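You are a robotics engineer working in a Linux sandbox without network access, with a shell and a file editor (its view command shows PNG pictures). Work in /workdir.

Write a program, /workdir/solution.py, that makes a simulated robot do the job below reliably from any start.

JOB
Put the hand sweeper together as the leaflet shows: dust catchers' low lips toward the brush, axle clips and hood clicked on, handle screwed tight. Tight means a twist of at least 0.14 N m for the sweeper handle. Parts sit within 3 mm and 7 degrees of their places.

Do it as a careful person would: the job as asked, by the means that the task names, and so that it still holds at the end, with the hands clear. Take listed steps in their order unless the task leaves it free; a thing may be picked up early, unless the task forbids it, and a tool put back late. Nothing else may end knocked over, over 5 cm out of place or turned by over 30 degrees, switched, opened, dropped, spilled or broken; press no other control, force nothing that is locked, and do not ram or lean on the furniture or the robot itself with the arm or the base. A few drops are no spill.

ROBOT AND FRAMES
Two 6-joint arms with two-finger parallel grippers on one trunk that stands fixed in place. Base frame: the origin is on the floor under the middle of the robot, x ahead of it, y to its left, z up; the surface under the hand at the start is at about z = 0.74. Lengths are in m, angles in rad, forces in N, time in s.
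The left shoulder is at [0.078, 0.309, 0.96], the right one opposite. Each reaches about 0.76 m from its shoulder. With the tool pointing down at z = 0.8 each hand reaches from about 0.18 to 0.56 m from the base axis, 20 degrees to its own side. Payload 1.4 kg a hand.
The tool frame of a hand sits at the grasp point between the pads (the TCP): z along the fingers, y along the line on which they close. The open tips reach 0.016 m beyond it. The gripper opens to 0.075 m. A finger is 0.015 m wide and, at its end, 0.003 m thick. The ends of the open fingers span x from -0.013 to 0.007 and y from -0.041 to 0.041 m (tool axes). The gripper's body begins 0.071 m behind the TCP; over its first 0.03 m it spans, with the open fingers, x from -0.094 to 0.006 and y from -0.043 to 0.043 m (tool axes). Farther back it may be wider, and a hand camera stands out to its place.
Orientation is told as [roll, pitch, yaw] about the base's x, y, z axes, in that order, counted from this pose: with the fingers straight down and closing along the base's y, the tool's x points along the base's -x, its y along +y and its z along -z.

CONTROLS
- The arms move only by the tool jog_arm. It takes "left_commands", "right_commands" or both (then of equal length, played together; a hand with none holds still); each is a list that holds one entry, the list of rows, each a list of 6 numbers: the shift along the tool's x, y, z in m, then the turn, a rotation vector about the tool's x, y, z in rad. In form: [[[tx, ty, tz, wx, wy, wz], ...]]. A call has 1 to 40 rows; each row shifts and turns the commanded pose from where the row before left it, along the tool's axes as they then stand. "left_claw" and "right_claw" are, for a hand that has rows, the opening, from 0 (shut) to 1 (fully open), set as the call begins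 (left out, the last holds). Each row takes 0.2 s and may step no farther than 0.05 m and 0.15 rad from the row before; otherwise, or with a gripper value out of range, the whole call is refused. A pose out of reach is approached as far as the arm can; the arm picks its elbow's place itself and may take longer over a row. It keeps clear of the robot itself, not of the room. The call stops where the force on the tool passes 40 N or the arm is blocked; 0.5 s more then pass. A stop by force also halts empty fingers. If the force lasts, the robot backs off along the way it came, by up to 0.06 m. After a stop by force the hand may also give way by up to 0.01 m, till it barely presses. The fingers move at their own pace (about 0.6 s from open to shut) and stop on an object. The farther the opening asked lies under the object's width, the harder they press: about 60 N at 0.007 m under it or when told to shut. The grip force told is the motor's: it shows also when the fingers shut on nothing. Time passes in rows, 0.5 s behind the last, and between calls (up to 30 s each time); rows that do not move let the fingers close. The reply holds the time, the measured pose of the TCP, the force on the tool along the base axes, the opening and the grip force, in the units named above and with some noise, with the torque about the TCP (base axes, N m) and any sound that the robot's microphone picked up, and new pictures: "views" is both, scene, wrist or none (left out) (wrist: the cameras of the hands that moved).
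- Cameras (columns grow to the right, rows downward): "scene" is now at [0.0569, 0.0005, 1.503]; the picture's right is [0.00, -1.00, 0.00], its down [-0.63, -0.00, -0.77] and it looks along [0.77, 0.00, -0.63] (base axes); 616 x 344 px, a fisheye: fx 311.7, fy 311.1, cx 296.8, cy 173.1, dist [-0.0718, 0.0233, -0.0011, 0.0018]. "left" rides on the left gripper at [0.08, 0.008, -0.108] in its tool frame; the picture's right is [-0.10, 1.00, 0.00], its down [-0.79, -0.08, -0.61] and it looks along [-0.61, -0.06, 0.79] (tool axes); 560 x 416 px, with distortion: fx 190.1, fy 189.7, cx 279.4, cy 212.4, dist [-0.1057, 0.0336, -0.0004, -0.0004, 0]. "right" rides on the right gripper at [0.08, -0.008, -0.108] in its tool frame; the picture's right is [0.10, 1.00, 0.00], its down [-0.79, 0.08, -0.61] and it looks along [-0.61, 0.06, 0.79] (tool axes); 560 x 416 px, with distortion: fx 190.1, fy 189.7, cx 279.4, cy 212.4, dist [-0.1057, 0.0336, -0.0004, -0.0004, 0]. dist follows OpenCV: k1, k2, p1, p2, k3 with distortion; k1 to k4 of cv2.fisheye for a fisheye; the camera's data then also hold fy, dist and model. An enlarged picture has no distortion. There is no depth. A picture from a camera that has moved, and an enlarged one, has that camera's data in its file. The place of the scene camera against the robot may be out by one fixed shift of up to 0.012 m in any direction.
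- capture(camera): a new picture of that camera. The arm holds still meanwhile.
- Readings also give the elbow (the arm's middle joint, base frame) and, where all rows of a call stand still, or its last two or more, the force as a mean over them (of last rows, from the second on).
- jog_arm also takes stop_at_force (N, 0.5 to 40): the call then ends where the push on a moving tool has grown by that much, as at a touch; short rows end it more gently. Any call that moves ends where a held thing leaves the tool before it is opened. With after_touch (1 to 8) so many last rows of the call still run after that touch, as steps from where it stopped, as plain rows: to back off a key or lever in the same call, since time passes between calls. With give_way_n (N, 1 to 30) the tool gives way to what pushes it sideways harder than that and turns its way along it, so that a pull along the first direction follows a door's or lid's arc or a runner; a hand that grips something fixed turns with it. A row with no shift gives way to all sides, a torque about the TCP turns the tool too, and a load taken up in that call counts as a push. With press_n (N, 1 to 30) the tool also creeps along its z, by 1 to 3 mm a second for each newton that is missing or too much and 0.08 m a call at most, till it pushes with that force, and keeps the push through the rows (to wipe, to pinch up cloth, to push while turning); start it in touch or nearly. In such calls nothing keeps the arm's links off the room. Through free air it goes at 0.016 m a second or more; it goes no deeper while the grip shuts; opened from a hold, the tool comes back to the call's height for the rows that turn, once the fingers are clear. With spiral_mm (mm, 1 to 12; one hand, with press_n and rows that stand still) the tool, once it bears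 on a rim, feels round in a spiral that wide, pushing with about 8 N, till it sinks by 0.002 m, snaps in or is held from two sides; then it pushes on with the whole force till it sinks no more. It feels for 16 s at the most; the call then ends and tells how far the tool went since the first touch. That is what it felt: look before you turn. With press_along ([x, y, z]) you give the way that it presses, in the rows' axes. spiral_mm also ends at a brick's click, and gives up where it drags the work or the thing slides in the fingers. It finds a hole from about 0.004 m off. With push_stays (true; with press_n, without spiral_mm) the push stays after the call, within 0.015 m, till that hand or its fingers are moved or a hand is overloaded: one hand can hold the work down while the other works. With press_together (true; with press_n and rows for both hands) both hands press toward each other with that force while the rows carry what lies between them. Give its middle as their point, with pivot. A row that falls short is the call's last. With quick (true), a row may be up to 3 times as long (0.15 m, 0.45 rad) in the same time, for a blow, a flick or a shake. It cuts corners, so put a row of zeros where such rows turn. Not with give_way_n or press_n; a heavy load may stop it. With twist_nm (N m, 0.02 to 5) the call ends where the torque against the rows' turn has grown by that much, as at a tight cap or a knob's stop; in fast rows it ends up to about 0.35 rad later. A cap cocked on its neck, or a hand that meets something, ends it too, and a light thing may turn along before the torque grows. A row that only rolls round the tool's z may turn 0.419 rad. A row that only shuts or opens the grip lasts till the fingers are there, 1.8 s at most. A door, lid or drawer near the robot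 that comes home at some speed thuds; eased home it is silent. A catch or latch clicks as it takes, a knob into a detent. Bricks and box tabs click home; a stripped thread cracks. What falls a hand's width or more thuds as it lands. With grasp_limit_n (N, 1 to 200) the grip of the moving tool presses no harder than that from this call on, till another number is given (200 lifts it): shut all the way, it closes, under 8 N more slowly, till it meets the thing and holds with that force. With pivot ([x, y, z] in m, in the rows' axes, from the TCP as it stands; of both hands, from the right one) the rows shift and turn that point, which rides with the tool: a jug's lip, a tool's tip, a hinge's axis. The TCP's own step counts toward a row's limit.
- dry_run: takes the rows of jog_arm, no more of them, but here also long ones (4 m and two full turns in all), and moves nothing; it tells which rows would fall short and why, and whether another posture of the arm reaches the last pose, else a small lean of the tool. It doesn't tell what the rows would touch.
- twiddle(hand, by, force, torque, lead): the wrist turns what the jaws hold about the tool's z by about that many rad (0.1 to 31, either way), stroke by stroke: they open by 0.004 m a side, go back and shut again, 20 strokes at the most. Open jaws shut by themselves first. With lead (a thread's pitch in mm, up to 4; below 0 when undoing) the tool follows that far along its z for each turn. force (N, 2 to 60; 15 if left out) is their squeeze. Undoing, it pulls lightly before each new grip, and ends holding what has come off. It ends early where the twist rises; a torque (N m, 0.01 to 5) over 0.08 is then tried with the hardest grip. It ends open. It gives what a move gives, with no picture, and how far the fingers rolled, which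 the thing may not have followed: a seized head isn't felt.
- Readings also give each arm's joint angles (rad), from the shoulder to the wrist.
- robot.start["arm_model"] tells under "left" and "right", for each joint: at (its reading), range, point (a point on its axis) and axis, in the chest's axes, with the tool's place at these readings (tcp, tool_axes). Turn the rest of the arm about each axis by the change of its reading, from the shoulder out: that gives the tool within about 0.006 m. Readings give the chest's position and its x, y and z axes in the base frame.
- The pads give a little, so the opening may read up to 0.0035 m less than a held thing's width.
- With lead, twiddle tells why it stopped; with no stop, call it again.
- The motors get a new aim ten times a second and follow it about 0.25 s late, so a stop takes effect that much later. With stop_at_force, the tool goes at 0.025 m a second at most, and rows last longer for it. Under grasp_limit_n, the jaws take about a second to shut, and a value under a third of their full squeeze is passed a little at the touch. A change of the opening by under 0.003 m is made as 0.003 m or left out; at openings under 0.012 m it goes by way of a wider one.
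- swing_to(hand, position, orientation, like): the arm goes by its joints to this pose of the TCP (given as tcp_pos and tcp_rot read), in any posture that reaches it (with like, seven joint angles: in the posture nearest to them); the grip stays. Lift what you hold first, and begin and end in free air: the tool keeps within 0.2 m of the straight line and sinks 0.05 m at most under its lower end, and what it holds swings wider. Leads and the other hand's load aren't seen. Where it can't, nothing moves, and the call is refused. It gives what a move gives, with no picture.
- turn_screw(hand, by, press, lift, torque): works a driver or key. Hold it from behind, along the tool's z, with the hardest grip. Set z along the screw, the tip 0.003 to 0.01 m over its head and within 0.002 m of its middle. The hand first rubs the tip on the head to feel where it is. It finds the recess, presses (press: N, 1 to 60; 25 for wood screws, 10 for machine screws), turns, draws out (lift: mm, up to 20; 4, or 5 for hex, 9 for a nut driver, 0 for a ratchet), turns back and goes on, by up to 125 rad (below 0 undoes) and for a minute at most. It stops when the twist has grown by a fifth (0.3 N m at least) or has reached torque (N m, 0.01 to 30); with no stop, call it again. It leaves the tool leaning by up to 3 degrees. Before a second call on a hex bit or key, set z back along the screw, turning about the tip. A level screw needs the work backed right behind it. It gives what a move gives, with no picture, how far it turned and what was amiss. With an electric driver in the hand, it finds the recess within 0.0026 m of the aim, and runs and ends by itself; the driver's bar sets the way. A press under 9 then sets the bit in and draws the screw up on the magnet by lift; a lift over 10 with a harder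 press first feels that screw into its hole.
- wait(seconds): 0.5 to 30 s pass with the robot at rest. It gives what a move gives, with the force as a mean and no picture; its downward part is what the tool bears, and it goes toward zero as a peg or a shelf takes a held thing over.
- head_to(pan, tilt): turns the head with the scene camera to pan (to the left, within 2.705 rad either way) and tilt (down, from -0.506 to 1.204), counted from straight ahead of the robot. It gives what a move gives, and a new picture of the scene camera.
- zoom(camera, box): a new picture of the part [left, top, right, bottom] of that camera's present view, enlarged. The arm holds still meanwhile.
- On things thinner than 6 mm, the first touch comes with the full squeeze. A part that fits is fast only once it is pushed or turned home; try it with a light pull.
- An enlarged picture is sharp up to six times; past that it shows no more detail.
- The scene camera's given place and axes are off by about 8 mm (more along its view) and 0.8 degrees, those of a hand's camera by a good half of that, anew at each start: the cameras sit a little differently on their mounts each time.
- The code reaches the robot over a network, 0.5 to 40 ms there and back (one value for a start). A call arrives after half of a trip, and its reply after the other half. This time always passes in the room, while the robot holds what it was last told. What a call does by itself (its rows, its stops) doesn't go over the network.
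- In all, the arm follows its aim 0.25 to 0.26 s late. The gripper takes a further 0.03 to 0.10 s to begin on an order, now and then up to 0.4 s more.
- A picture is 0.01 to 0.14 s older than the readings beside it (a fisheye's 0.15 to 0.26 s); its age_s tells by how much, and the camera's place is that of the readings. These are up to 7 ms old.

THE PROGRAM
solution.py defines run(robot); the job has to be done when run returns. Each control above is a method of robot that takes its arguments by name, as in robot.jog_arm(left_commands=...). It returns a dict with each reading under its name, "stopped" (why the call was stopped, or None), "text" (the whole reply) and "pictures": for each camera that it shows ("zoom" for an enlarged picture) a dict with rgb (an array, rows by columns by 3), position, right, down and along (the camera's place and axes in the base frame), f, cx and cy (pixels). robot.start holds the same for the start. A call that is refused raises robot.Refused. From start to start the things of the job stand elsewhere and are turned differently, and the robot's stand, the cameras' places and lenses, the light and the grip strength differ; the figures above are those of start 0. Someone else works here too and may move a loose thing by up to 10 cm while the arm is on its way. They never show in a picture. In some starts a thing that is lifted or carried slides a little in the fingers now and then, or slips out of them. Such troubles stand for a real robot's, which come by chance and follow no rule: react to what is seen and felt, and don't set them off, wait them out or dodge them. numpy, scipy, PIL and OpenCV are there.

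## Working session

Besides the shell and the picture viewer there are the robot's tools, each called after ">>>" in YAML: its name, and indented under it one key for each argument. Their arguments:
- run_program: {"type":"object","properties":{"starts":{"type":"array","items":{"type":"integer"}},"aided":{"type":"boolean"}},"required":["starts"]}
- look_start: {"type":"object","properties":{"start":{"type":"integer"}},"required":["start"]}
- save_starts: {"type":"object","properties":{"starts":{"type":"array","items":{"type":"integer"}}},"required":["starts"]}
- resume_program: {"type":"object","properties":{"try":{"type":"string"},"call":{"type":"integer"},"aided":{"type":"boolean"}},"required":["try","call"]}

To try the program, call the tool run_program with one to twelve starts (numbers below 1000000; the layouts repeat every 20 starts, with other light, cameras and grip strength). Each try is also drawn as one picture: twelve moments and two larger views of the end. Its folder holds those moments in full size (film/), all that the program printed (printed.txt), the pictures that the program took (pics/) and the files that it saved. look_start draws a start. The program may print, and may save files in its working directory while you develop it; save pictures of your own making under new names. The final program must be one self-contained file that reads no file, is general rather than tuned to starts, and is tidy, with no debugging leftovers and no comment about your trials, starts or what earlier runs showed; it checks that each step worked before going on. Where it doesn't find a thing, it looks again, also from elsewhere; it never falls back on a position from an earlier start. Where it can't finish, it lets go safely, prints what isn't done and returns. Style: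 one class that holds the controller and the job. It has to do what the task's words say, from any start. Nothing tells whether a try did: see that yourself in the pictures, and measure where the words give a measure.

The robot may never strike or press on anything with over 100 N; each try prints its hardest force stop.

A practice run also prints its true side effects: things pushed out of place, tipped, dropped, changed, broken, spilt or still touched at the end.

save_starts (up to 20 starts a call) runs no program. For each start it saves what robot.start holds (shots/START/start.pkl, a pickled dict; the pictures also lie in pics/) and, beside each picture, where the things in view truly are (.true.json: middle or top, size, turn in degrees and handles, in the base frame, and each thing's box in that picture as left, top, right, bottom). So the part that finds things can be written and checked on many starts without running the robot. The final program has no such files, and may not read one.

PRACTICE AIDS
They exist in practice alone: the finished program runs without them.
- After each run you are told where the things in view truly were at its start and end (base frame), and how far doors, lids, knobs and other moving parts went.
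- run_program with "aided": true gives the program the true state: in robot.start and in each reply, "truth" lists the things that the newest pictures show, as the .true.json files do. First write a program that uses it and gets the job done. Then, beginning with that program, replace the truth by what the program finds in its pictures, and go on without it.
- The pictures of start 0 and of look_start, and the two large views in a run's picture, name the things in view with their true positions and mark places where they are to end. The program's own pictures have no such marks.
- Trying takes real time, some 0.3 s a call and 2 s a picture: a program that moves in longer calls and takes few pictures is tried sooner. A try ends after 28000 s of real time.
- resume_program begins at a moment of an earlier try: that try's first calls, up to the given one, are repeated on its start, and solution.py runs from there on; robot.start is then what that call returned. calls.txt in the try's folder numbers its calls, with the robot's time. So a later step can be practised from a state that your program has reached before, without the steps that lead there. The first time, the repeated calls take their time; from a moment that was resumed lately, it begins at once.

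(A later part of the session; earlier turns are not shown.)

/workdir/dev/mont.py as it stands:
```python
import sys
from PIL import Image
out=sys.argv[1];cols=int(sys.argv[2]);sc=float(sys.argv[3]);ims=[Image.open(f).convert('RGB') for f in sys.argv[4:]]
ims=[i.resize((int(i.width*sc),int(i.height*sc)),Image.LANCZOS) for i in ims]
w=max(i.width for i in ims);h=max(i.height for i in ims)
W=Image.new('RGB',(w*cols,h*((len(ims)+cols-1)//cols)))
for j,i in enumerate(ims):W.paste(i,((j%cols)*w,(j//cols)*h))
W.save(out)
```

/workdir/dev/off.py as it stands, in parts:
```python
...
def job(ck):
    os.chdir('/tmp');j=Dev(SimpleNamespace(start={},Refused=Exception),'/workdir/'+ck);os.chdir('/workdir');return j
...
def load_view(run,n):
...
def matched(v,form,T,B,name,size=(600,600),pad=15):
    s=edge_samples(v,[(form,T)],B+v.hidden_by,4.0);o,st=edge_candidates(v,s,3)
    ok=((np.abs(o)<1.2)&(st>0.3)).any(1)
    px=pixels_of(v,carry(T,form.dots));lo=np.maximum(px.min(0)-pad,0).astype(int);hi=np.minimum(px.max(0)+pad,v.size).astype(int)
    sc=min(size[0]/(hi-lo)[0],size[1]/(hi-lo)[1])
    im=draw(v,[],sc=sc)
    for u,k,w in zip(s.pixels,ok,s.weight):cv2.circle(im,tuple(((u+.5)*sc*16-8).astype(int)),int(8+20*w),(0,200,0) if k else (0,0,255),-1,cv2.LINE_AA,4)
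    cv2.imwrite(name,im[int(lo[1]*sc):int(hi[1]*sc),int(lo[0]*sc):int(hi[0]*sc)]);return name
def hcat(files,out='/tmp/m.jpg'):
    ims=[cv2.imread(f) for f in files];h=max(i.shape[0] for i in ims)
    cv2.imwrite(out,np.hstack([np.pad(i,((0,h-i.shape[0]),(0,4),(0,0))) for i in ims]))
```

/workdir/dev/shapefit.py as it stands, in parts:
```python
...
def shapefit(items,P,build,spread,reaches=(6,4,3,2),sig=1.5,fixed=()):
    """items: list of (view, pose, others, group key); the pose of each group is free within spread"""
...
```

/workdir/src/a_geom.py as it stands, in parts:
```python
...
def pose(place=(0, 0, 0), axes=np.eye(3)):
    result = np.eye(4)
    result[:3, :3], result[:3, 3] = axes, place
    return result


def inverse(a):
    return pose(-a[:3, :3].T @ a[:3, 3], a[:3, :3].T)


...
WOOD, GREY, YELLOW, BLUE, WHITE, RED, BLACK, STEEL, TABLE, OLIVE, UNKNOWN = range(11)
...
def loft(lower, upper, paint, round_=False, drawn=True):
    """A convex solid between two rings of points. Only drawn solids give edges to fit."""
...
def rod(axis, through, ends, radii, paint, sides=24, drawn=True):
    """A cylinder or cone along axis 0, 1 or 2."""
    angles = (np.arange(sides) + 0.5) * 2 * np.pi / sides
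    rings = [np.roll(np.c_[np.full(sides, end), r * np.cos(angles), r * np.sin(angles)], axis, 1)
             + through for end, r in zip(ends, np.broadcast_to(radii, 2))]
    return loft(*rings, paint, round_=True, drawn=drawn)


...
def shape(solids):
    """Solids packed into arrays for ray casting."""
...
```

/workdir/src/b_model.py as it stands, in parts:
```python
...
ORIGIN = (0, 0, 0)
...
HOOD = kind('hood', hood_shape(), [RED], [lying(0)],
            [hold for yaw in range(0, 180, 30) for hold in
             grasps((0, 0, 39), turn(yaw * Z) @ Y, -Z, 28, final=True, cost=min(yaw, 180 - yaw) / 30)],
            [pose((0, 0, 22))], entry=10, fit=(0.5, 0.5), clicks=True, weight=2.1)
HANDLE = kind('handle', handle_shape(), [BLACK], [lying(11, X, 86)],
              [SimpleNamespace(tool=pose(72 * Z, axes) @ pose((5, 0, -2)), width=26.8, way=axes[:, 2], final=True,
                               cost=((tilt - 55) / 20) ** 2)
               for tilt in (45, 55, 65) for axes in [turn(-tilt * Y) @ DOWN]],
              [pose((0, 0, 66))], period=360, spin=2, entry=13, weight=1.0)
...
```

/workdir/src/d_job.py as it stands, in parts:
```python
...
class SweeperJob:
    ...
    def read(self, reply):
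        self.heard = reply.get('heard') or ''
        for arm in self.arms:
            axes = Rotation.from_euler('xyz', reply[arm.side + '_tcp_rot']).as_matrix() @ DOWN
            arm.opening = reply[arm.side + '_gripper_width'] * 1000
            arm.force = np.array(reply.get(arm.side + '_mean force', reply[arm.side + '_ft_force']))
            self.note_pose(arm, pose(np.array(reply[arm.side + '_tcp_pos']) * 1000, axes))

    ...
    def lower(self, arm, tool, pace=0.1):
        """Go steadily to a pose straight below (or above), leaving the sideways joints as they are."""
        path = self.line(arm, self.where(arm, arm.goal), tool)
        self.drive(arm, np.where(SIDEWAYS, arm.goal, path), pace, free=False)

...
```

```bash
cd /workdir && cat dev/harness.py dev/t1.py dev/t2.py dev/t3.py dev/off.py dev/shapefit.py dev/sub.py mk.sh dev/go.sh dev/lg.sh
```

```text
# ================= development harness
import os, pickle, sys, time
np.set_printoptions(precision=2, suppress=True, linewidth=200)
KINDS = {k.name: k for k in (WHEEL, ROLLER, CLIP, CATCHER, COMB, HOOD, HANDLE)}


def draw(view, bodies, others=(), sc=1, spacing=4, im=None, col=(0, 255, 0)):
    if im is None:
        im = (255 * (view.rgb / 255) ** .7).astype(np.uint8)
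        im = np.ascontiguousarray(cv2.resize(im, None, fx=sc, fy=sc, interpolation=cv2.INTER_CUBIC)[:, :, ::-1])
    if bodies:
        s = edge_samples(view, bodies, list(others), spacing, most=6000)
        for u in s.pixels: cv2.circle(im, tuple(((u + .5) * sc * 16 - 8).astype(int)), 8, col, -1, cv2.LINE_8, 4)
    return im


class Counted:
    KNOWN = None
    def __init__(s, robot, n=0):
        s._r, s.n, s.start, s.Refused, s.t, s.trace = robot, n, robot.start, robot.Refused, 0, []
        s.truth = robot.start.get('truth')
    def __getattr__(s, name):
        def call(**kw):
            s.n += 1
            r = getattr(s._r, name)(**kw)
            s.t = r.get('time_s', s.t)
            s.truth = r.get('truth') or s.truth
            s.last = r
            odd = {k: v for k, v in r.items() if v and k not in ('text', 'pictures', 'truth', 'time_s') and not k.startswith(('left', 'right', 'chest', 'head'))}
            if odd: print(f'      #{s.n} {name}', odd, file=LOG)
            return r
        return call


class Saver(pickle.Pickler):
    def persistent_id(s, o):
        for k in KINDS.values():
            if o is k: return ('kind', k.name)
            if o is k.form: return ('form', k.name)
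            if type(o) is SimpleNamespace and hasattr(o, 'way') and any(h is o for h in k.holds):
                for i, h in enumerate(k.holds):
                    if h is o: return ('hold', k.name, i)
            if type(o) is np.ndarray and o.shape == (4, 4):
                for i, g in enumerate(k.goals):
                    if g is o: return ('goal', k.name, i)


class Loader(pickle.Unpickler):
    def persistent_load(s, p):
        k = KINDS[p[1]]
        return k if p[0] == 'kind' else k.form if p[0] == 'form' else k.holds[p[2]] if p[0] == 'hold' else k.goals[p[2]]


def eul(T): return np.r_[T[:3, 3], Rotation.from_matrix(T[:3, :3]).as_euler('xyz', degrees=True)]


class Dev(SweeperJob):
    pending = None
    def __init__(s, robot, resume=None):
        os.makedirs('ov', exist_ok=True); os.makedirs('ck', exist_ok=True)
        if resume:
            s.__dict__.update(Loader(open(resume, 'rb')).load())
            s.ground.form, s.frame.form = board_shape(), frame_shape()
            for p in s.parts: p.failed = collections.Counter()
            s.robot = Counted(robot, int(os.path.basename(resume)[:-4]))
        else:
            super().__init__(Counted(robot))
            for a in s.arms: a.lens.rgb = None
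    def say(s, *a): print(f'#{s.robot.n} t{s.robot.t:.0f}', *a, file=LOG, flush=True)
    def checkpoint(s, tag=''):
        s.flush()
        Saver(open(f'ck/{s.robot.n}.pkl', 'wb')).dump({k: v for k, v in s.__dict__.items() if k not in ('robot', 'pending')})
        s.say('== checkpoint', tag)
    def flush(s):
        if s.pending:
            n, v = s.pending; s.pending = None
            B = s.bodies(); H = s.hands()
            im = draw(v, B[:2], B[2:] + H, sc=1.3, spacing=7)
            im = draw(v, B[2:], B[:2] + H, sc=1.3, im=im, col=(255, 0, 255))
            im = draw(v, H, B, sc=1.3, im=im, col=(255, 255, 0), spacing=7)
            cv2.putText(im, str(n), (4, 18), 0, .6, (255, 255, 255), 2)
            cv2.imwrite(f'ov/{n:04d}.jpg', im, [1, 88])
            pickle.dump(dict(view=SimpleNamespace(**{**vars(v), 'hidden_by': [], 'rgb': cv2.imencode('.jpg', v.rgb.astype(np.uint8), [1, 97])[1]}), hands=[(a.opening, s.where(a)) for a in s.arms], frame=s.frame.pose,
                             parts=[(p.kind.name, p.pose) for p in s.parts]), open(f'ov/{n:04d}.pkl', 'wb'))
    def picture(s, *a, **k):
        s.flush(); v = super().picture(*a, **k); s.pending = (s.robot.n, v); return v
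    def send(s, arm, aims, opening=None, **k):
        s.flush()
        try: super().send(arm, aims, opening, **k)
        finally:
            s.robot.trace.append((s.robot.n, arm.side, len(aims), arm.goal, arm.joints, arm.lead, arm.lags, joints_of(arm.side, arm.aim)[0], arm.force, arm.opening, s.robot.last.get(arm.side + '_wrist_torque')))
            if VERBOSE > 1: s.say('   send', arm.side, len(aims), 'op', round(arm.opening, 1), 'miss', gap(tool_of(arm.side, arm.goal), tool_of(arm.side, arm.joints)), 'F', arm.force)
    def find_mount(s, arm):
        f = super().find_mount(arm); s.pending = None
        s.say('mount', arm.side, round(f.share, 2), f.count, screw_of(inverse(arm.told_mount) @ arm.mount))
    def look(s, arm, *a, **k):
        FITS.clear(); b = s.where(arm); v = super().look(arm, *a, **k)
        if VERBOSE: s.say(' look', arm.side, FITS, 'at', s.where(arm)[:3, 3], 'surprise', gap(b, s.where(arm)))
        return v
    def refit(s, view, part, *a):
        FITS.clear(); b = part.pose; r = super().refit(view, part, *a)
        if VERBOSE: s.say('  refit', part.kind.name, FITS, eul(part.pose), 'by', gap(b, part.pose))
        return r
    def find_again(s, view, part):
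        FITS.clear(); b = part.pose
        try: super().find_again(view, part)
        finally: s.say('  find', part.kind.name, FITS, None if part.pose is None else eul(part.pose))
    def refit_frame(s, view):
        super().refit_frame(view)
        if VERBOSE: s.say('  frame', eul(s.frame.pose))
    def refit_load(s, view, arm, *a):
        FITS.clear(); b = arm.load.pose; r = super().refit_load(view, arm, *a)
        if VERBOSE: s.say('  load', FITS, 'in frame', eul(inverse(s.frame.pose) @ arm.load.pose), 'by', gap(b, arm.load.pose), 'op', round(arm.opening, 1))
        return r
    def pick(s, arm, part, hold):
        s.say('PICK', arm.side, part.kind.name, eul(part.pose), 'tool', eul(part.pose @ hold.tool @ pose(axes=DOWN))[3:])
        return super().pick(arm, part, hold)
    def let_go(s, arm, *a):
        s.say(' LET GO at', eul(inverse(s.frame.pose) @ arm.load.pose), 'F', arm.force); super().let_go(arm, *a)
    def plan(s, part, goal):
        t = time.process_time(); r = super().plan(part, goal)
        s.say('plan', part.kind.name, r and (round(r.cost, 1), r.first.arm.side, r.then, eul(r.place)), 'cpu', round(time.process_time() - t, 1)); return r
    def recover(s, e):
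        s.say('SETBACK', e); s.flush(); s.setbacks = getattr(s, 'setbacks', 0) + 1
        if s.setbacks > MAXSET: raise RuntimeError('too many setbacks')
        super().recover(e)
    def press(s, arm):
        global VERBOSE
        s.say(' PRESS from', eul(inverse(s.frame.pose) @ arm.load.pose)); n = len(s.robot.trace)
        try: return super().press(arm)
        finally: s.say(' pressed', [t[8].round().tolist() for t in s.robot.trace[n:]], eul(inverse(s.frame.pose) @ arm.load.pose))
    def jiggle(s, arm, reach):
        b = eul(inverse(s.frame.pose) @ arm.load.pose); super().jiggle(arm, reach)
        s.say(' JIGGLE', reach, b, '->', eul(inverse(s.frame.pose) @ arm.load.pose), 'F', arm.force)
    def grip(s, arm, part, hold, place):
        s.say(' GRIP miss', screw_of(inverse(place @ hold.tool) @ s.where(arm))); super().grip(arm, part, hold, place)
    def finish(s):
        s.flush(); pickle.dump(s.robot.trace, open('trace.pkl', 'wb'))
        s.say('cpu', round(time.process_time()), 'offsets', [np.degrees(a.offsets) for a in s.arms], 'board', eul(s.board), 'lags', [(a.lags * 1e3).round().tolist() for a in s.arms])


FITS = []
LOG = open('log.txt', 'a')
VERBOSE = 1
MAXSET = 1
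_wide = wide_fit
_fp = fit_part
def fit_part(view, kind, place, *a):
    f = _fp(view, kind, place, *a)
    if sys._getframe(1).f_code.co_name == 'hand_over': print('      handover fit', round(f.share, 2), f.count, screw_of(inverse(place) @ f.pose), file=LOG)
    return f
def wide_fit(*a, **k):
    f = _wide(*a, **k); FITS.append((round(float(f.share), 2), f.count)); return f
def run(robot):
    global VERBOSE; VERBOSE=1
    j=Dev(robot)
    try:
        views=j.survey(True)
        j.spot_missing(views)
        j.say('board',eul(j.board),[(p.kind.name,None if p.pose is None else eul(p.pose)) for p in j.parts[8:]])
        for a in j.arms:j.find_mount(a);a.parked=True
        j.checkpoint('survey')
        for g in WHEEL.goals:
            j.fit_in(WHEEL,g);j.checkpoint('wheel')
        j.fit_in(ROLLER,ROLLER.goals[0]);j.checkpoint('roller')
    finally:j.finish()
def run(robot):
    j=Dev(robot,'/workdir/runs/018_start0/ck/264.pkl')
    try:
        for k in (WHEEL,ROLLER,CLIP,CATCHER,COMB,HOOD):
            for g in k.goals:
                if not any(p.goal is g for p in j.parts):j.fit_in(k,g);j.checkpoint(k.name)
    finally:j.finish()
def run(robot):
    j=Dev(robot,'/workdir/runs/019_start0/ck/333.pkl')
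    try:
        for p in j.parts:
            if p.kind is HOOD:p.pose=j.frame.pose@HOOD.goals[0]
        part=j.parts[7];goal=HANDLE.goals[0]
        r=j.plan(part,goal);arm=r.first.arm;part.pose=r.first.place
        j.pick(arm,part,r.first.hold)
        j.checkpoint('picked')
        r=j.plan(part,goal)
        seat=inverse(j.frame.pose)@r.place
        j.travel(arm, shifted(j.frame.pose @ seat, (HANDLE.entry + 20) * Z) @ inverse(arm.grip), pace=0.7)
        j.check_load(arm, j.look(arm, part))
        j.line_up(arm, seat, HANDLE.entry + 9)
        j.checkpoint('lined')
        for h in (12,6,0,-4):
            j.lower(arm, shifted(j.frame.pose @ seat, h * Z) @ inverse(arm.grip))
            j.say('lowered',h,arm.force);j.check_load(arm, j.look(arm, part))
        j.checkpoint('in')
    finally:j.finish()
# offline access to the job: exec this, then j=job('runs/..../ck/N.pkl')
import glob,os,sys,json
os.chdir('/tmp')
for f in sorted(glob.glob('/workdir/src/*.py'))+['/workdir/dev/harness.py']:exec(open(f).read())
os.chdir('/workdir');LOG=sys.stdout
def job(ck):
    os.chdir('/tmp');j=Dev(SimpleNamespace(start={},Refused=Exception),'/workdir/'+ck);os.chdir('/workdir');return j
def load_pic(f):
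    from PIL import Image
    p=json.load(open(f[:-4]+'.json'));p['rgb']=np.array(Image.open(f).convert('RGB'));return p
def true_board(s):
    s%=20
    return np.array([422 if s in(3,10,12,13,15,17,19) else 522 if s in(2,18) else 472,98 if s in(7,10,11,13,15,16,19) else 148,749.])
def load_view(run,n):
    d=pickle.load(open(f'/workdir/runs/{run}/ov/{n:04d}.pkl','rb'))
    if 'view' in d:
        v=d['view'];v.rgb=cv2.imdecode(v.rgb,1).astype(np.float32)
    else:
        k=sorted(glob.glob(f'/workdir/runs/{run}/ov/*.pkl')).index(f'/workdir/runs/{run}/ov/{n:04d}.pkl')
        f=[f for f in sorted(glob.glob(f'/workdir/runs/{run}/pics/*.png')) if int(os.path.basename(f)[:3]) not in(0,3,8,10)][k]
        v=view_of(load_pic(f));v.pose=d['pose']
    v.hidden_by=[(hand_shape(round(o,1)),T) for o,T in d['hands']]
    v.bodies=[(board_shape(),pose()),(frame_shape(),d['frame'])]+[(KINDS[k].form,T) for k,T in d['parts'] if T is not None]
    v.parts=d['parts'];v.tools=[T for o,T in d['hands']]
    return v
def matched(v,form,T,B,name,size=(600,600),pad=15):
    s=edge_samples(v,[(form,T)],B+v.hidden_by,4.0);o,st=edge_candidates(v,s,3)
    ok=((np.abs(o)<1.2)&(st>0.3)).any(1)
    px=pixels_of(v,carry(T,form.dots));lo=np.maximum(px.min(0)-pad,0).astype(int);hi=np.minimum(px.max(0)+pad,v.size).astype(int)
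    sc=min(size[0]/(hi-lo)[0],size[1]/(hi-lo)[1])
    im=draw(v,[],sc=sc)
    for u,k,w in zip(s.pixels,ok,s.weight):cv2.circle(im,tuple(((u+.5)*sc*16-8).astype(int)),int(8+20*w),(0,200,0) if k else (0,0,255),-1,cv2.LINE_AA,4)
    cv2.imwrite(name,im[int(lo[1]*sc):int(hi[1]*sc),int(lo[0]*sc):int(hi[0]*sc)]);return name
def hcat(files,out='/tmp/m.jpg'):
    ims=[cv2.imread(f) for f in files];h=max(i.shape[0] for i in ims)
    cv2.imwrite(out,np.hstack([np.pad(i,((0,h-i.shape[0]),(0,4),(0,0))) for i in ims]))
exec(open('/workdir/dev/off.py').read())
def shapefit(items,P,build,spread,reaches=(6,4,3,2),sig=1.5,fixed=()):
    """items: list of (view, pose, others, group key); the pose of each group is free within spread"""
    names=[k for k in P if k not in fixed];P=dict(P);Pi=dict(P);keys=sorted({i[3] for i in items});M={k:np.eye(4) for k in keys}
    for reach in reaches:
        F=build(P);Fs=[build({**P,k:P[k]+.01}) for k in names];n=len(names)+6*len(keys);rows=[];off=[];st=[];w=[]
        for v,T0,o,key in items:
            T=T0@M[key];s=edge_samples(v,[(F,T)],o+v.hidden_by,2,most=1500)
            if len(s.points)<5:continue
            r=np.zeros((len(s.points),n));pm=np.einsum('nck,nc->nk',pixel_motion(v,s.points,pose()),s.across)[:,:3]
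            for j,f in enumerate(Fs):
                e=f.edges[s.source[:,1].astype(int)];t=s.source[:,2:3]
                r[:,j]=((carry(T,e[:,0]*(1-t)+e[:,1]*t)-s.points)/.01*pm).sum(1)
            g=len(names)+6*keys.index(key);r[:,g:g+6]=np.einsum('nck,nc->nk',pixel_motion(v,s.points,T),s.across)
            a,b=edge_candidates(v,s,reach);rows.append(r);off.append(a);st.append(b);w.append(s.weight)
        rows=np.concatenate(rows);cand=np.concatenate(off),np.concatenate(st);w=np.concatenate(w)
        pr=np.r_[np.full(len(names),1/sig**2),np.tile(1/np.square(spread),len(keys))]
        so=np.r_[[P[k]-Pi[k] for k in names],np.concatenate([screw_of(M[k]) for k in keys])];x=np.zeros(n)
        for width in np.geomspace(reach,1.2,8):
            o,worth=match(cand,rows@x,width);W=rows.T*worth*w/(1+width);H=W@rows+np.diag(pr);x=np.linalg.solve(H,W@o-pr*so)
        for j,k in enumerate(names):P[k]+=x[j]
        for i,k in enumerate(keys):M[k]=M[k]@screw(x[len(names)+6*i:][:6])
        print(reach,len(rows),round((np.abs(o-rows@x)<1).mean(),2))
    sd=np.sqrt(np.diag(np.linalg.inv(H)))
    print(' '.join(f'{k}={P[k]:.2f}~{sd[j]:.2f}' for j,k in enumerate(names)))
    for k in keys:print(k,screw_of(M[k]))
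    return P,M
def sub(f,a,b,n=1):
    f={'a':'src/a_geom.py','b':'src/b_model.py','c':'src/c_vision.py','d':'src/d_job.py','h':'dev/harness.py'}.get(f,f)
    f='/workdir/'+f;s=open(f).read();assert a in s,(f,a);assert n==0 or s.count(a)==1,('many',f,a);open(f,'w').write(s.replace(a,b))
def cut(f,a,b,new=''):
    f='/workdir/'+{'a':'src/a_geom.py','b':'src/b_model.py','c':'src/c_vision.py','d':'src/d_job.py','h':'dev/harness.py'}.get(f,f)
    s=open(f).read();i=s.index(a);j=s.index(b,i) if b else len(s);open(f,'w').write(s[:i]+new+s[j:])
#!/bin/sh
cd /workdir; cat src/*.py dev/harness.py dev/$1.py > solution.py; python3 -c "import ast;ast.parse(open('solution.py').read())"; python3 -m pyflakes solution.py 2>/dev/null | grep -i undefined
#!/bin/sh
# go.sh run ck : continue the job from a checkpoint
cd /workdir; cat > dev/t2.py <<F
def run(robot):
    j=Dev(robot,'/workdir/runs/$1/ck/$2.pkl')
    try:
        for k in (WHEEL,ROLLER,CLIP,CATCHER,COMB,HOOD):
            for g in k.goals:
                if not any(p.goal is g for p in j.parts):j.fit_in(k,g);j.checkpoint(k.name)
    finally:j.finish()
F
./mk.sh t2
#!/bin/sh
grep -v " look \| frame \[40\| frame \[39" /workdir/runs/$1*/log.txt | sed 's/array//g; s/np.float64//g; s/  */ /g' | cut -c1-${2:-190}
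```

```bash
cd /workdir && cat runs/020_start0/log.txt | sed 's/array//g; s/np.float64//g; s/  */ /g' | cut -c1-220; ls runs/020_start0 runs/020_start0/ov runs/020_start0/pics; python3 dev/mont.py /tmp/m.jpg 2 1.0 runs/020_start0/ov/0338.jpg runs/020_start0/ov/0342.jpg runs/020_start0/ov/0344.jpg runs/020_start0/ov/0347.jpg
```

```text
#333 t0 plan handle (0.0, 'right', 'put', ([40.13, 0.23, 65.87, -0.01, -0.04, 30.05])) cpu 0.1
#333 t0 PICK right handle [ 125. -365. 4. 0. 0. 0.] tool [ 0. -55. 0.]
#336 t472 look right [(0.93, 27)] at [ 103.81 -367.11 177.65] surprise [ 0.02 0.1 -0.61 0.03 0.03 0. ]
#336 t472 refit handle [(0.52, 123)] [ 125.12 -366.21 3.98 0.06 0. -0. ] by [ 0.12 -1.21 -0.02 0.06 0. -0. ]
#336 t472 find handle [(0.52, 123)] [ 125.12 -366.21 3.98 0.06 0. -0. ]
#338 t474 look right [(0.82, 130)] at [ 102.45 -366.46 89.92] surprise [ 0.88 1.4 2.62 0.06 -0.52 0.15]
#338 t474 refit handle [(0.64, 171)] [ 124.55 -365.67 4.01 0.02 -0.05 -0. ] by [-0.57 0.55 0.03 -0.04 -0.05 -0. ]
#339 t476 GRIP miss [-0.31 0.53 0.02 -0.1 -0.26 0.03]
#342 t480 look right [(1.0, 41)] at [ 121.45 -367.28 102.79] surprise [-0.8 -1.73 -1.93 -0.02 0.14 -0.25]
#342 t480 load [(0.54, 74)] in frame [ 90.59 -369.66 34.13 -1.57 -4.08 0.06] by [ 4.69 -2.36 0.43 -1.79 -3.62 0.05] op 26.1
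#342 t480 == checkpoint picked
#342 t480 plan handle (0.0, 'right', 'put', ([40.13, 0.23, 65.87, -0.01, -0.04, 45.05])) cpu 0.1
#344 t486 look right [(0.98, 44)] at [ 36.58 -5.08 168.47] surprise [-0.64 -0.59 -1.68 -0.08 0.06 -0.08]
#344 t486 load [(0.44, 71)] in frame [ 0.4 -2.07 99.3 -0.1 -0.22 45.02] by [ 0.46 0.1 0.07 0.1 -0.22 0.02] op 26.1
#347 t488 look right [(1.0, 43)] at [ 37.47 -2.05 161.31] surprise [-0.16 -0.07 -0.61 0.02 -0.01 0.03]
#347 t488 frame [40.17 0.25 -0.13 0.01 -0.04 0.05]
#347 t488 load [(0.44, 70)] in frame [ 1.19 1.84 92.18 0.48 -0.68 45.09] by [-0.01 -0.08 0. -0.06 0.01 0. ] op 26.1
#349 t490 == checkpoint lined
#350 t491 lowered 12 [0.8 1.2 0.6]
#351 t491 look right [(0.98, 43)] at [ 37.24 -2.46 150.51] surprise [-0.38 -0.34 -0.32 0.05 -0.05 -0.03]
#351 t491 load [(0.42, 74)] in frame [-1.5 -1.66 80.91 0.28 2.22 45.09] by [-2.32 -2.94 -0.46 -2.08 1.81 0.15] op 26.1
#352 t493 lowered 6 [ 3.7 3.5 -0.1]
#353 t493 look right [(1.0, 39)] at [ 39.1 -0.7 147.94] surprise [-0.06 -0.17 -0.46 0.06 -0.05 -0.05]
#353 t493 load [(0.47, 65)] in frame [ 3.46 3.38 78.64 0.35 -1.5 45.09] by [-0.03 0.25 0.06 0.2 -0.01 -0.02] op 26.1
#354 t495 lowered 0 [0.6 0.1 1.3]
#355 t495 look right [(1.0, 39)] at [ 39.12 -1.16 145.09] surprise [-0.51 -0.35 -0.8 0.07 -0.04 0.04]
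#355 t495 load [(0.39, 63)] in frame [ 3.63 2.94 75.8 0.28 -1.62 45.01] by [0. 0. 0. 0. 0. 0.] op 26.1
#355 t495 load [(0.48, 64)] in frame [ 4.53 7.43 76.46 2.02 -4.53 44.7 ] by [ 0.89 4.49 0.67 3.29 -0.84 -0.21] op 26.1
#356 t497 lowered -4 [-3.6 -4.1 -0.5]
#357 t497 look right [(1.0, 40)] at [ 40.31 0.3 144.29] surprise [-0.55 -0.31 -0.73 -0.01 0.02 0.08]
#357 t497 load [(0.43, 62)] in frame [ 3.77 7.42 75.36 2.27 -2.55 44.75] by [-0.05 0.32 0.03 0.27 0.01 -0.01] op 26.1
#357 t497 == checkpoint in
#357 t497 cpu 5 offsets [([0.86, 0.02, 1. , 2.53, 0.75, 4.41]), ([ 0.17, 0.95, -0.05, 1.43, 1.68, 1.28])] board [458.92 153.08 746.31 0.08 0.42 0.98] lags [[[-8.0, -13.0, -20.0, -3.0, -9.0, -9.0], [7.0, 11.0, -3.0, 13.0,
runs/020_start0:
calls.txt
ck
film
film.png
log.txt
ov
pics
printed.txt
solution.py
trace.pkl

runs/020_start0/ov:
0336.jpg
0336.pkl
0338.jpg
0338.pkl
0342.jpg
0342.pkl
0344.jpg
0344.pkl
0347.jpg
0347.pkl
0351.jpg
0351.pkl
0353.jpg
0353.pkl
0355.jpg
0355.pkl
0357.jpg
0357.pkl

runs/020_start0/pics:
381_zoom.json
381_zoom.png
385_zoom.json
385_zoom.png
387_zoom.json
387_zoom.png
391_zoom.json
391_zoom.png
393_zoom.json
393_zoom.png
396_zoom.json
396_zoom.png
400_zoom.json
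400_zoom.png
402_zoom.json
402_zoom.png
404_zoom.json
404_zoom.png
407_zoom.json
407_zoom.png
```

View /tmp/m.jpg

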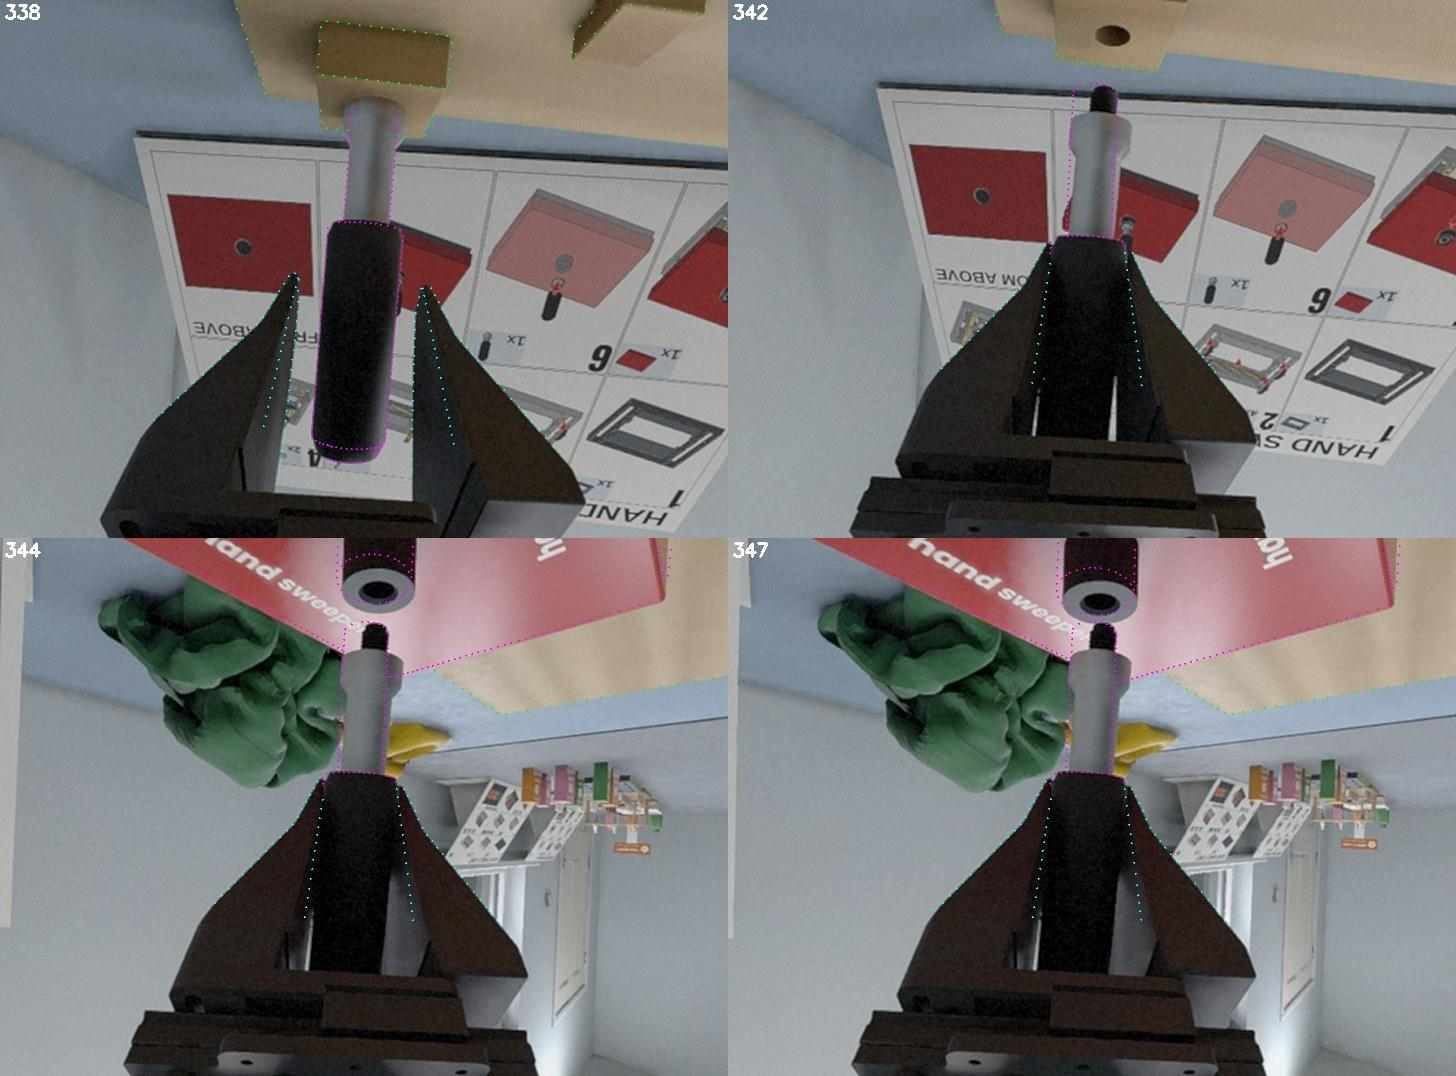

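```bash
cd /workdir && cat > /tmp/a.py <<'E'
exec(open('/workdir/dev/shapefit.py').read())
ims=[]
for n,box_ in ((342,(230,40,350,220)),(344,(230,0,350,200)),(351,(230,0,350,200)),(357,(230,0,350,200))):
    v=load_view('020_start0',n);l,t,r,b=box_
    im=(255*(v.rgb[t:b,l:r]/255)**.6).astype(np.uint8)[:,:,::-1]
    cv2.imwrite(f'/tmp/c{n}.jpg',cv2.resize(im,None,fx=3.3,fy=3.3,interpolation=cv2.INTER_CUBIC));ims.append(f'/tmp/c{n}.jpg')
    print(v.size,v.focal)
hcat(ims)
E
python3 /tmp/a.py; ls runs/019_start0/ov; grep -n "hood" runs/019_start0/log.txt | cut -c1-200
```

```text
[560 414] [299.6 299.6]
[560 414] [297. 297.]
[560 414] [296.9 296.9]
[560 414] [296.8 296.8]
0266.jpg
0266.pkl
0268.jpg
0268.pkl
0272.jpg
0272.pkl
0274.jpg
0274.pkl
0276.jpg
0276.pkl
0282.jpg
0282.pkl
0284.jpg
0284.pkl
0286.jpg
0286.pkl
0290.jpg
0290.pkl
0292.jpg
0292.pkl
0295.jpg
0295.pkl
0304.jpg
0304.pkl
0306.jpg
0306.pkl
0308.jpg
0308.pkl
0312.jpg
0312.pkl
0314.jpg
0314.pkl
0319.jpg
0319.pkl
0333.jpg
0333.pkl
42:#304 t430 plan hood (0.1, 'left', 'put', array([40.16,  0.24, 19.87,  0.01, -0.04,  0.05])) cpu 0.2
43:#304 t430 PICK left hood [ 70.24 274.19   1.97  -0.27   0.64  -0.18] tool [ -0.29 -19.36  -0.08]
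45:#306 t434   find hood [(0.86, 270), (0.85, 270), (0.86, 270), (0.86, 270)] [ 71.89 275.43  -0.06   0.48   1.01   0.14]
47:#308 t435   refit hood [(0.84, 253)] [ 71.63 275.52   0.08   0.54   0.89   0.26] by [-0.26  0.09  0.14  0.06 -0.12  0.12]
51:#312 t441 plan hood (0.0, 'left', 'put', array([40.16,  0.24, 19.87,  0.01, -0.04,  0.05])) cpu 0.1
62:#333 t464   refit hood [(0.79, 248)] [39.73  0.44 21.71  0.21  0.72  0.09] by [-0.43  0.2   1.84  0.19  0.75  0.04]
63:#333 t464 == checkpoint hood
```

View /tmp/m.jpg

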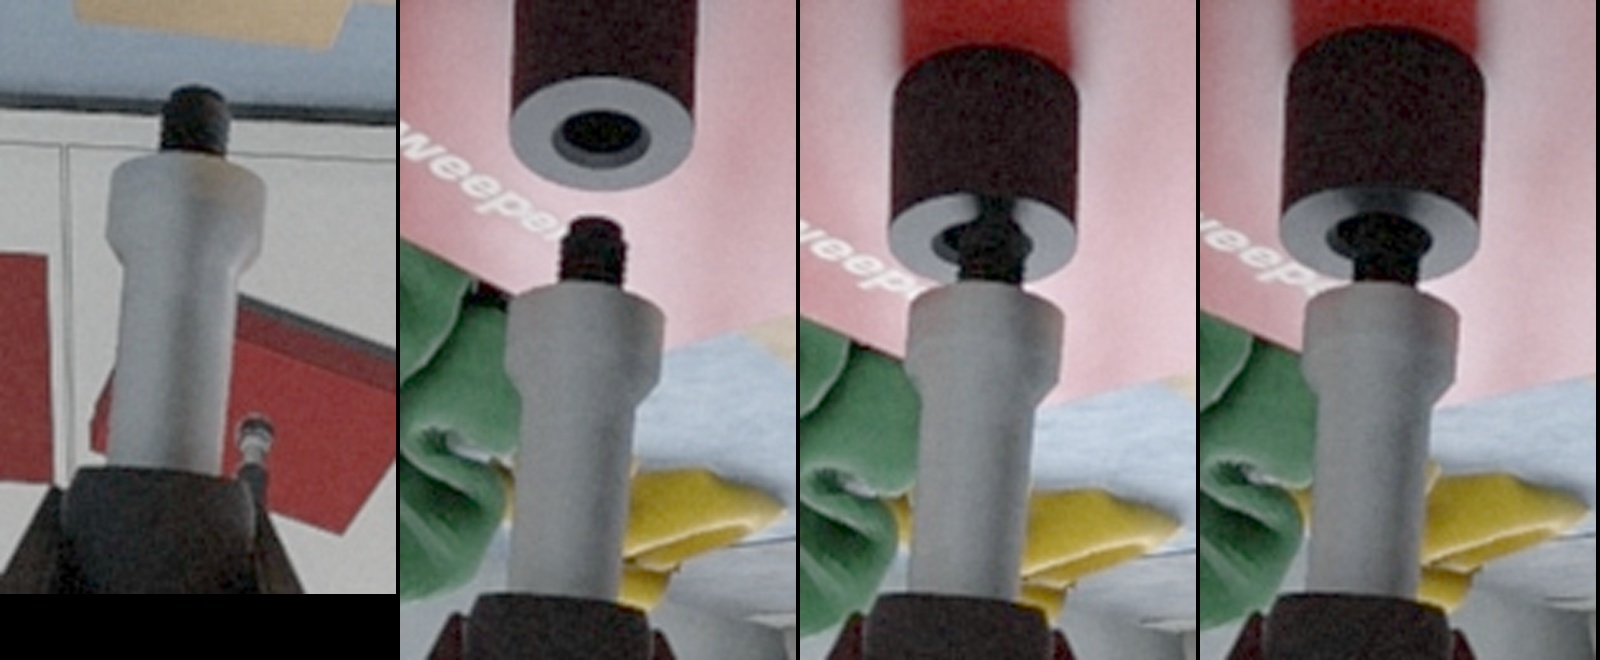

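```bash
cd /workdir && cat > /tmp/a.py <<'E'
exec(open('/workdir/dev/shapefit.py').read())
def build(P):
    return shape([rod(2,ORIGIN,(P['z0'],P['z1']),P['rt'],BLACK), rod(2,ORIGIN,(P['z1'],P['z2']),P['rc'],STEEL), rod(2,ORIGIN,(P['z2'],P['z3']),(P['rc'],P['rs']),STEEL),
      rod(2, ORIGIN, (P['z3'], P['z4']), P['rs'], STEEL), rod(2, ORIGIN, (P['z4'], P['z5']), P['rg'], BLACK), rod(2, ORIGIN, (P['z5'], P['z6']), (P['rg'], P['re']), BLACK)])
P=dict(z0=0,z1=12,z2=24,z3=28,z4=53.3,z5=128,z6=134,rt=4.8,rc=11,rs=8.1,rg=13.4,re=9.8)
items=[]
j=job('runs/020_start0/ck/342.pkl')
v=load_view('020_start0',338);T=[T for k,T in v.parts if k=='handle'][0]
items.append((v,T,[b for b in v.bodies if b[0] is not HANDLE.form],'stand'))
v=load_view('020_start0',336)
items.append((v,T,[b for b in v.bodies if b[0] is not HANDLE.form],'stand'))
g=inverse(HANDLE.holds[1].tool)
for n in (342,344,347):
    v=load_view('020_start0',n);items.append((v,v.tools[1]@g,[b for b in v.bodies if b[0] is not HANDLE.form],'held'))
P,M=shapefit(items,P,build,[1.5,1.5,1.5,1.5,1.5,.01],reaches=(10,6,4,3,2))
F=build(P)
hcat([matched(v,F,T@M[k],o,f'/tmp/c{i}.jpg',(400,700)) for i,(v,T,o,k) in enumerate(items)])
E
python3 /tmp/a.py
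```

```text
10 1519 0.52
6 1564 0.56
4 1518 0.53
3 1502 0.54
2 1499 0.54
z0=1.11~0.61 z1=12.75~0.54 z2=23.72~0.61 z3=28.93~0.60 z4=53.29~0.52 z5=128.15~0.56 z6=131.85~0.59 rt=4.57~0.23 rc=10.78~0.15 rs=7.86~0.10 rg=12.83~0.07 re=9.12~0.66
held [-1.04  0.42  0.07  0.5  -1.91  0.  ]
stand [-1.04 -0.5   0.45 -0.06 -2.72 -0.  ]
```

View /tmp/m.jpg

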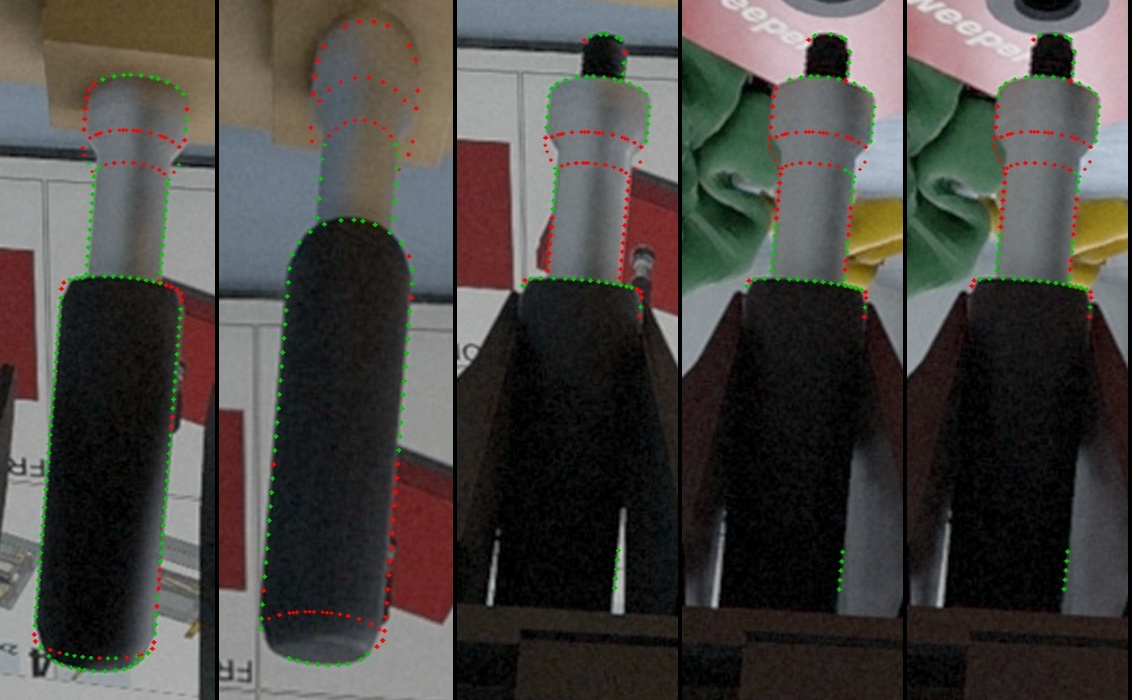

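```bash
cd /workdir && python3 - <<'E'
import json,glob
f=sorted(glob.glob('shots/0/pics/*scene*.true.json'))[0]
d=json.load(open(f))
for t in (d if isinstance(d,list) else d.get('things',d)):
    s=json.dumps(t)
    if 'handle' in s.lower()[:60] or 'hood' in s.lower()[:60]: print(s[:600])
E
cat > /tmp/a.py <<'E'
exec(open('/workdir/dev/shapefit.py').read())
def build(P):
    rings = [[(x, y, z), (-x, y, z), (-x, -y, z), (x, -y, z)] for x, y, z in ((P['x0'], P['y0'], 0.5), (P['x1'], P['y1'], P['h']))]
    return shape([loft(*rings, RED), rod(2, ORIGIN, (P['h'], P['hb']-.1), P['rb'], BLACK), rod(2, ORIGIN, (P['hb']-.1, P['hb']), P['rb'], STEEL), rod(2, ORIGIN, (P['hb'], P['hb']+.05), P['rh'], BLACK)])
P=dict(x0=79.4,y0=113.9,x1=78.4,y1=112.3,h=36.8,hb=56.9,rb=13.9,rh=7)
items=[]
for run,n,key in (('019_start0',306,'a'),('019_start0',308,'a'),('019_start0',333,'b'),('020_start0',344,'b'),('020_start0',347,'b')):
    v=load_view(run,n)
    if key=='a':T=[T for k,T in load_view('019_start0',308).parts if k=='hood'][0]
    else:T=pose((40,.3,22))
    items.append((v,T,[b for b in v.bodies if b[0] is not HOOD.form],key+str(n)))
P,M=shapefit(items,P,build,[1.5,1.5,1.5,.5,.5,.5],reaches=(12,10,6,4,3,2),sig=3)
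F=build(P)
hcat([matched(v,F,T@M[k],o,f'/tmp/c{i}.jpg',(500,400)) for i,(v,T,o,k) in enumerate(items)][:3],'/tmp/m1.jpg')
hcat([f'/tmp/c{i}.jpg' for i in (3,4)],'/tmp/m2.jpg')
E
python3 /tmp/a.py; python3 -c "
import cv2,numpy as np
a,b=cv2.imread('/tmp/m1.jpg'),cv2.imread('/tmp/m2.jpg');w=max(a.shape[1],b.shape[1])
cv2.imwrite('/tmp/m.jpg',np.vstack([np.pad(i,((0,0),(0,w-i.shape[1]),(0,0))) for i in (a,b)]))"
```

```text
{"name": "sweeper hood", "centre": [0.544, 0.423, 0.777], "size": [0.227, 0.159, 0.056], "yaw": -90.0, "tilt": 0, "foot_top_z": [0.749, 0.805], "box": [120, 229, 207, 287]}
{"name": "sweeper handle", "centre": [0.597, -0.217, 0.82], "size": [0.027, 0.027, 0.134], "yaw": -90.0, "tilt": 0, "foot_top_z": [0.753, 0.887], "box": [373, 216, 389, 243]}
12 2502 0.77
10 2469 0.8
6 2505 0.8
4 2503 0.8
3 2506 0.8
2 2505 0.8
x0=77.84~0.59 y0=114.63~0.65 x1=77.52~0.40 y1=111.09~0.61 h=38.44~0.81 hb=58.46~0.75 rb=13.75~0.10 rh=7.23~0.10
a306 [-1.17 -0.07  0.04 -0.24 -0.73 -0.14]
a308 [-1.32 -0.01 -0.26 -0.22 -0.79 -0.01]
b333 [-1.57  0.16 -0.42  0.16 -0.11  0.11]
b344 [ 1.13  2.06  1.28 -0.94 -0.77 -0.5 ]
b347 [ 0.83  2.35  0.58 -0.92 -0.33 -0.41]
```

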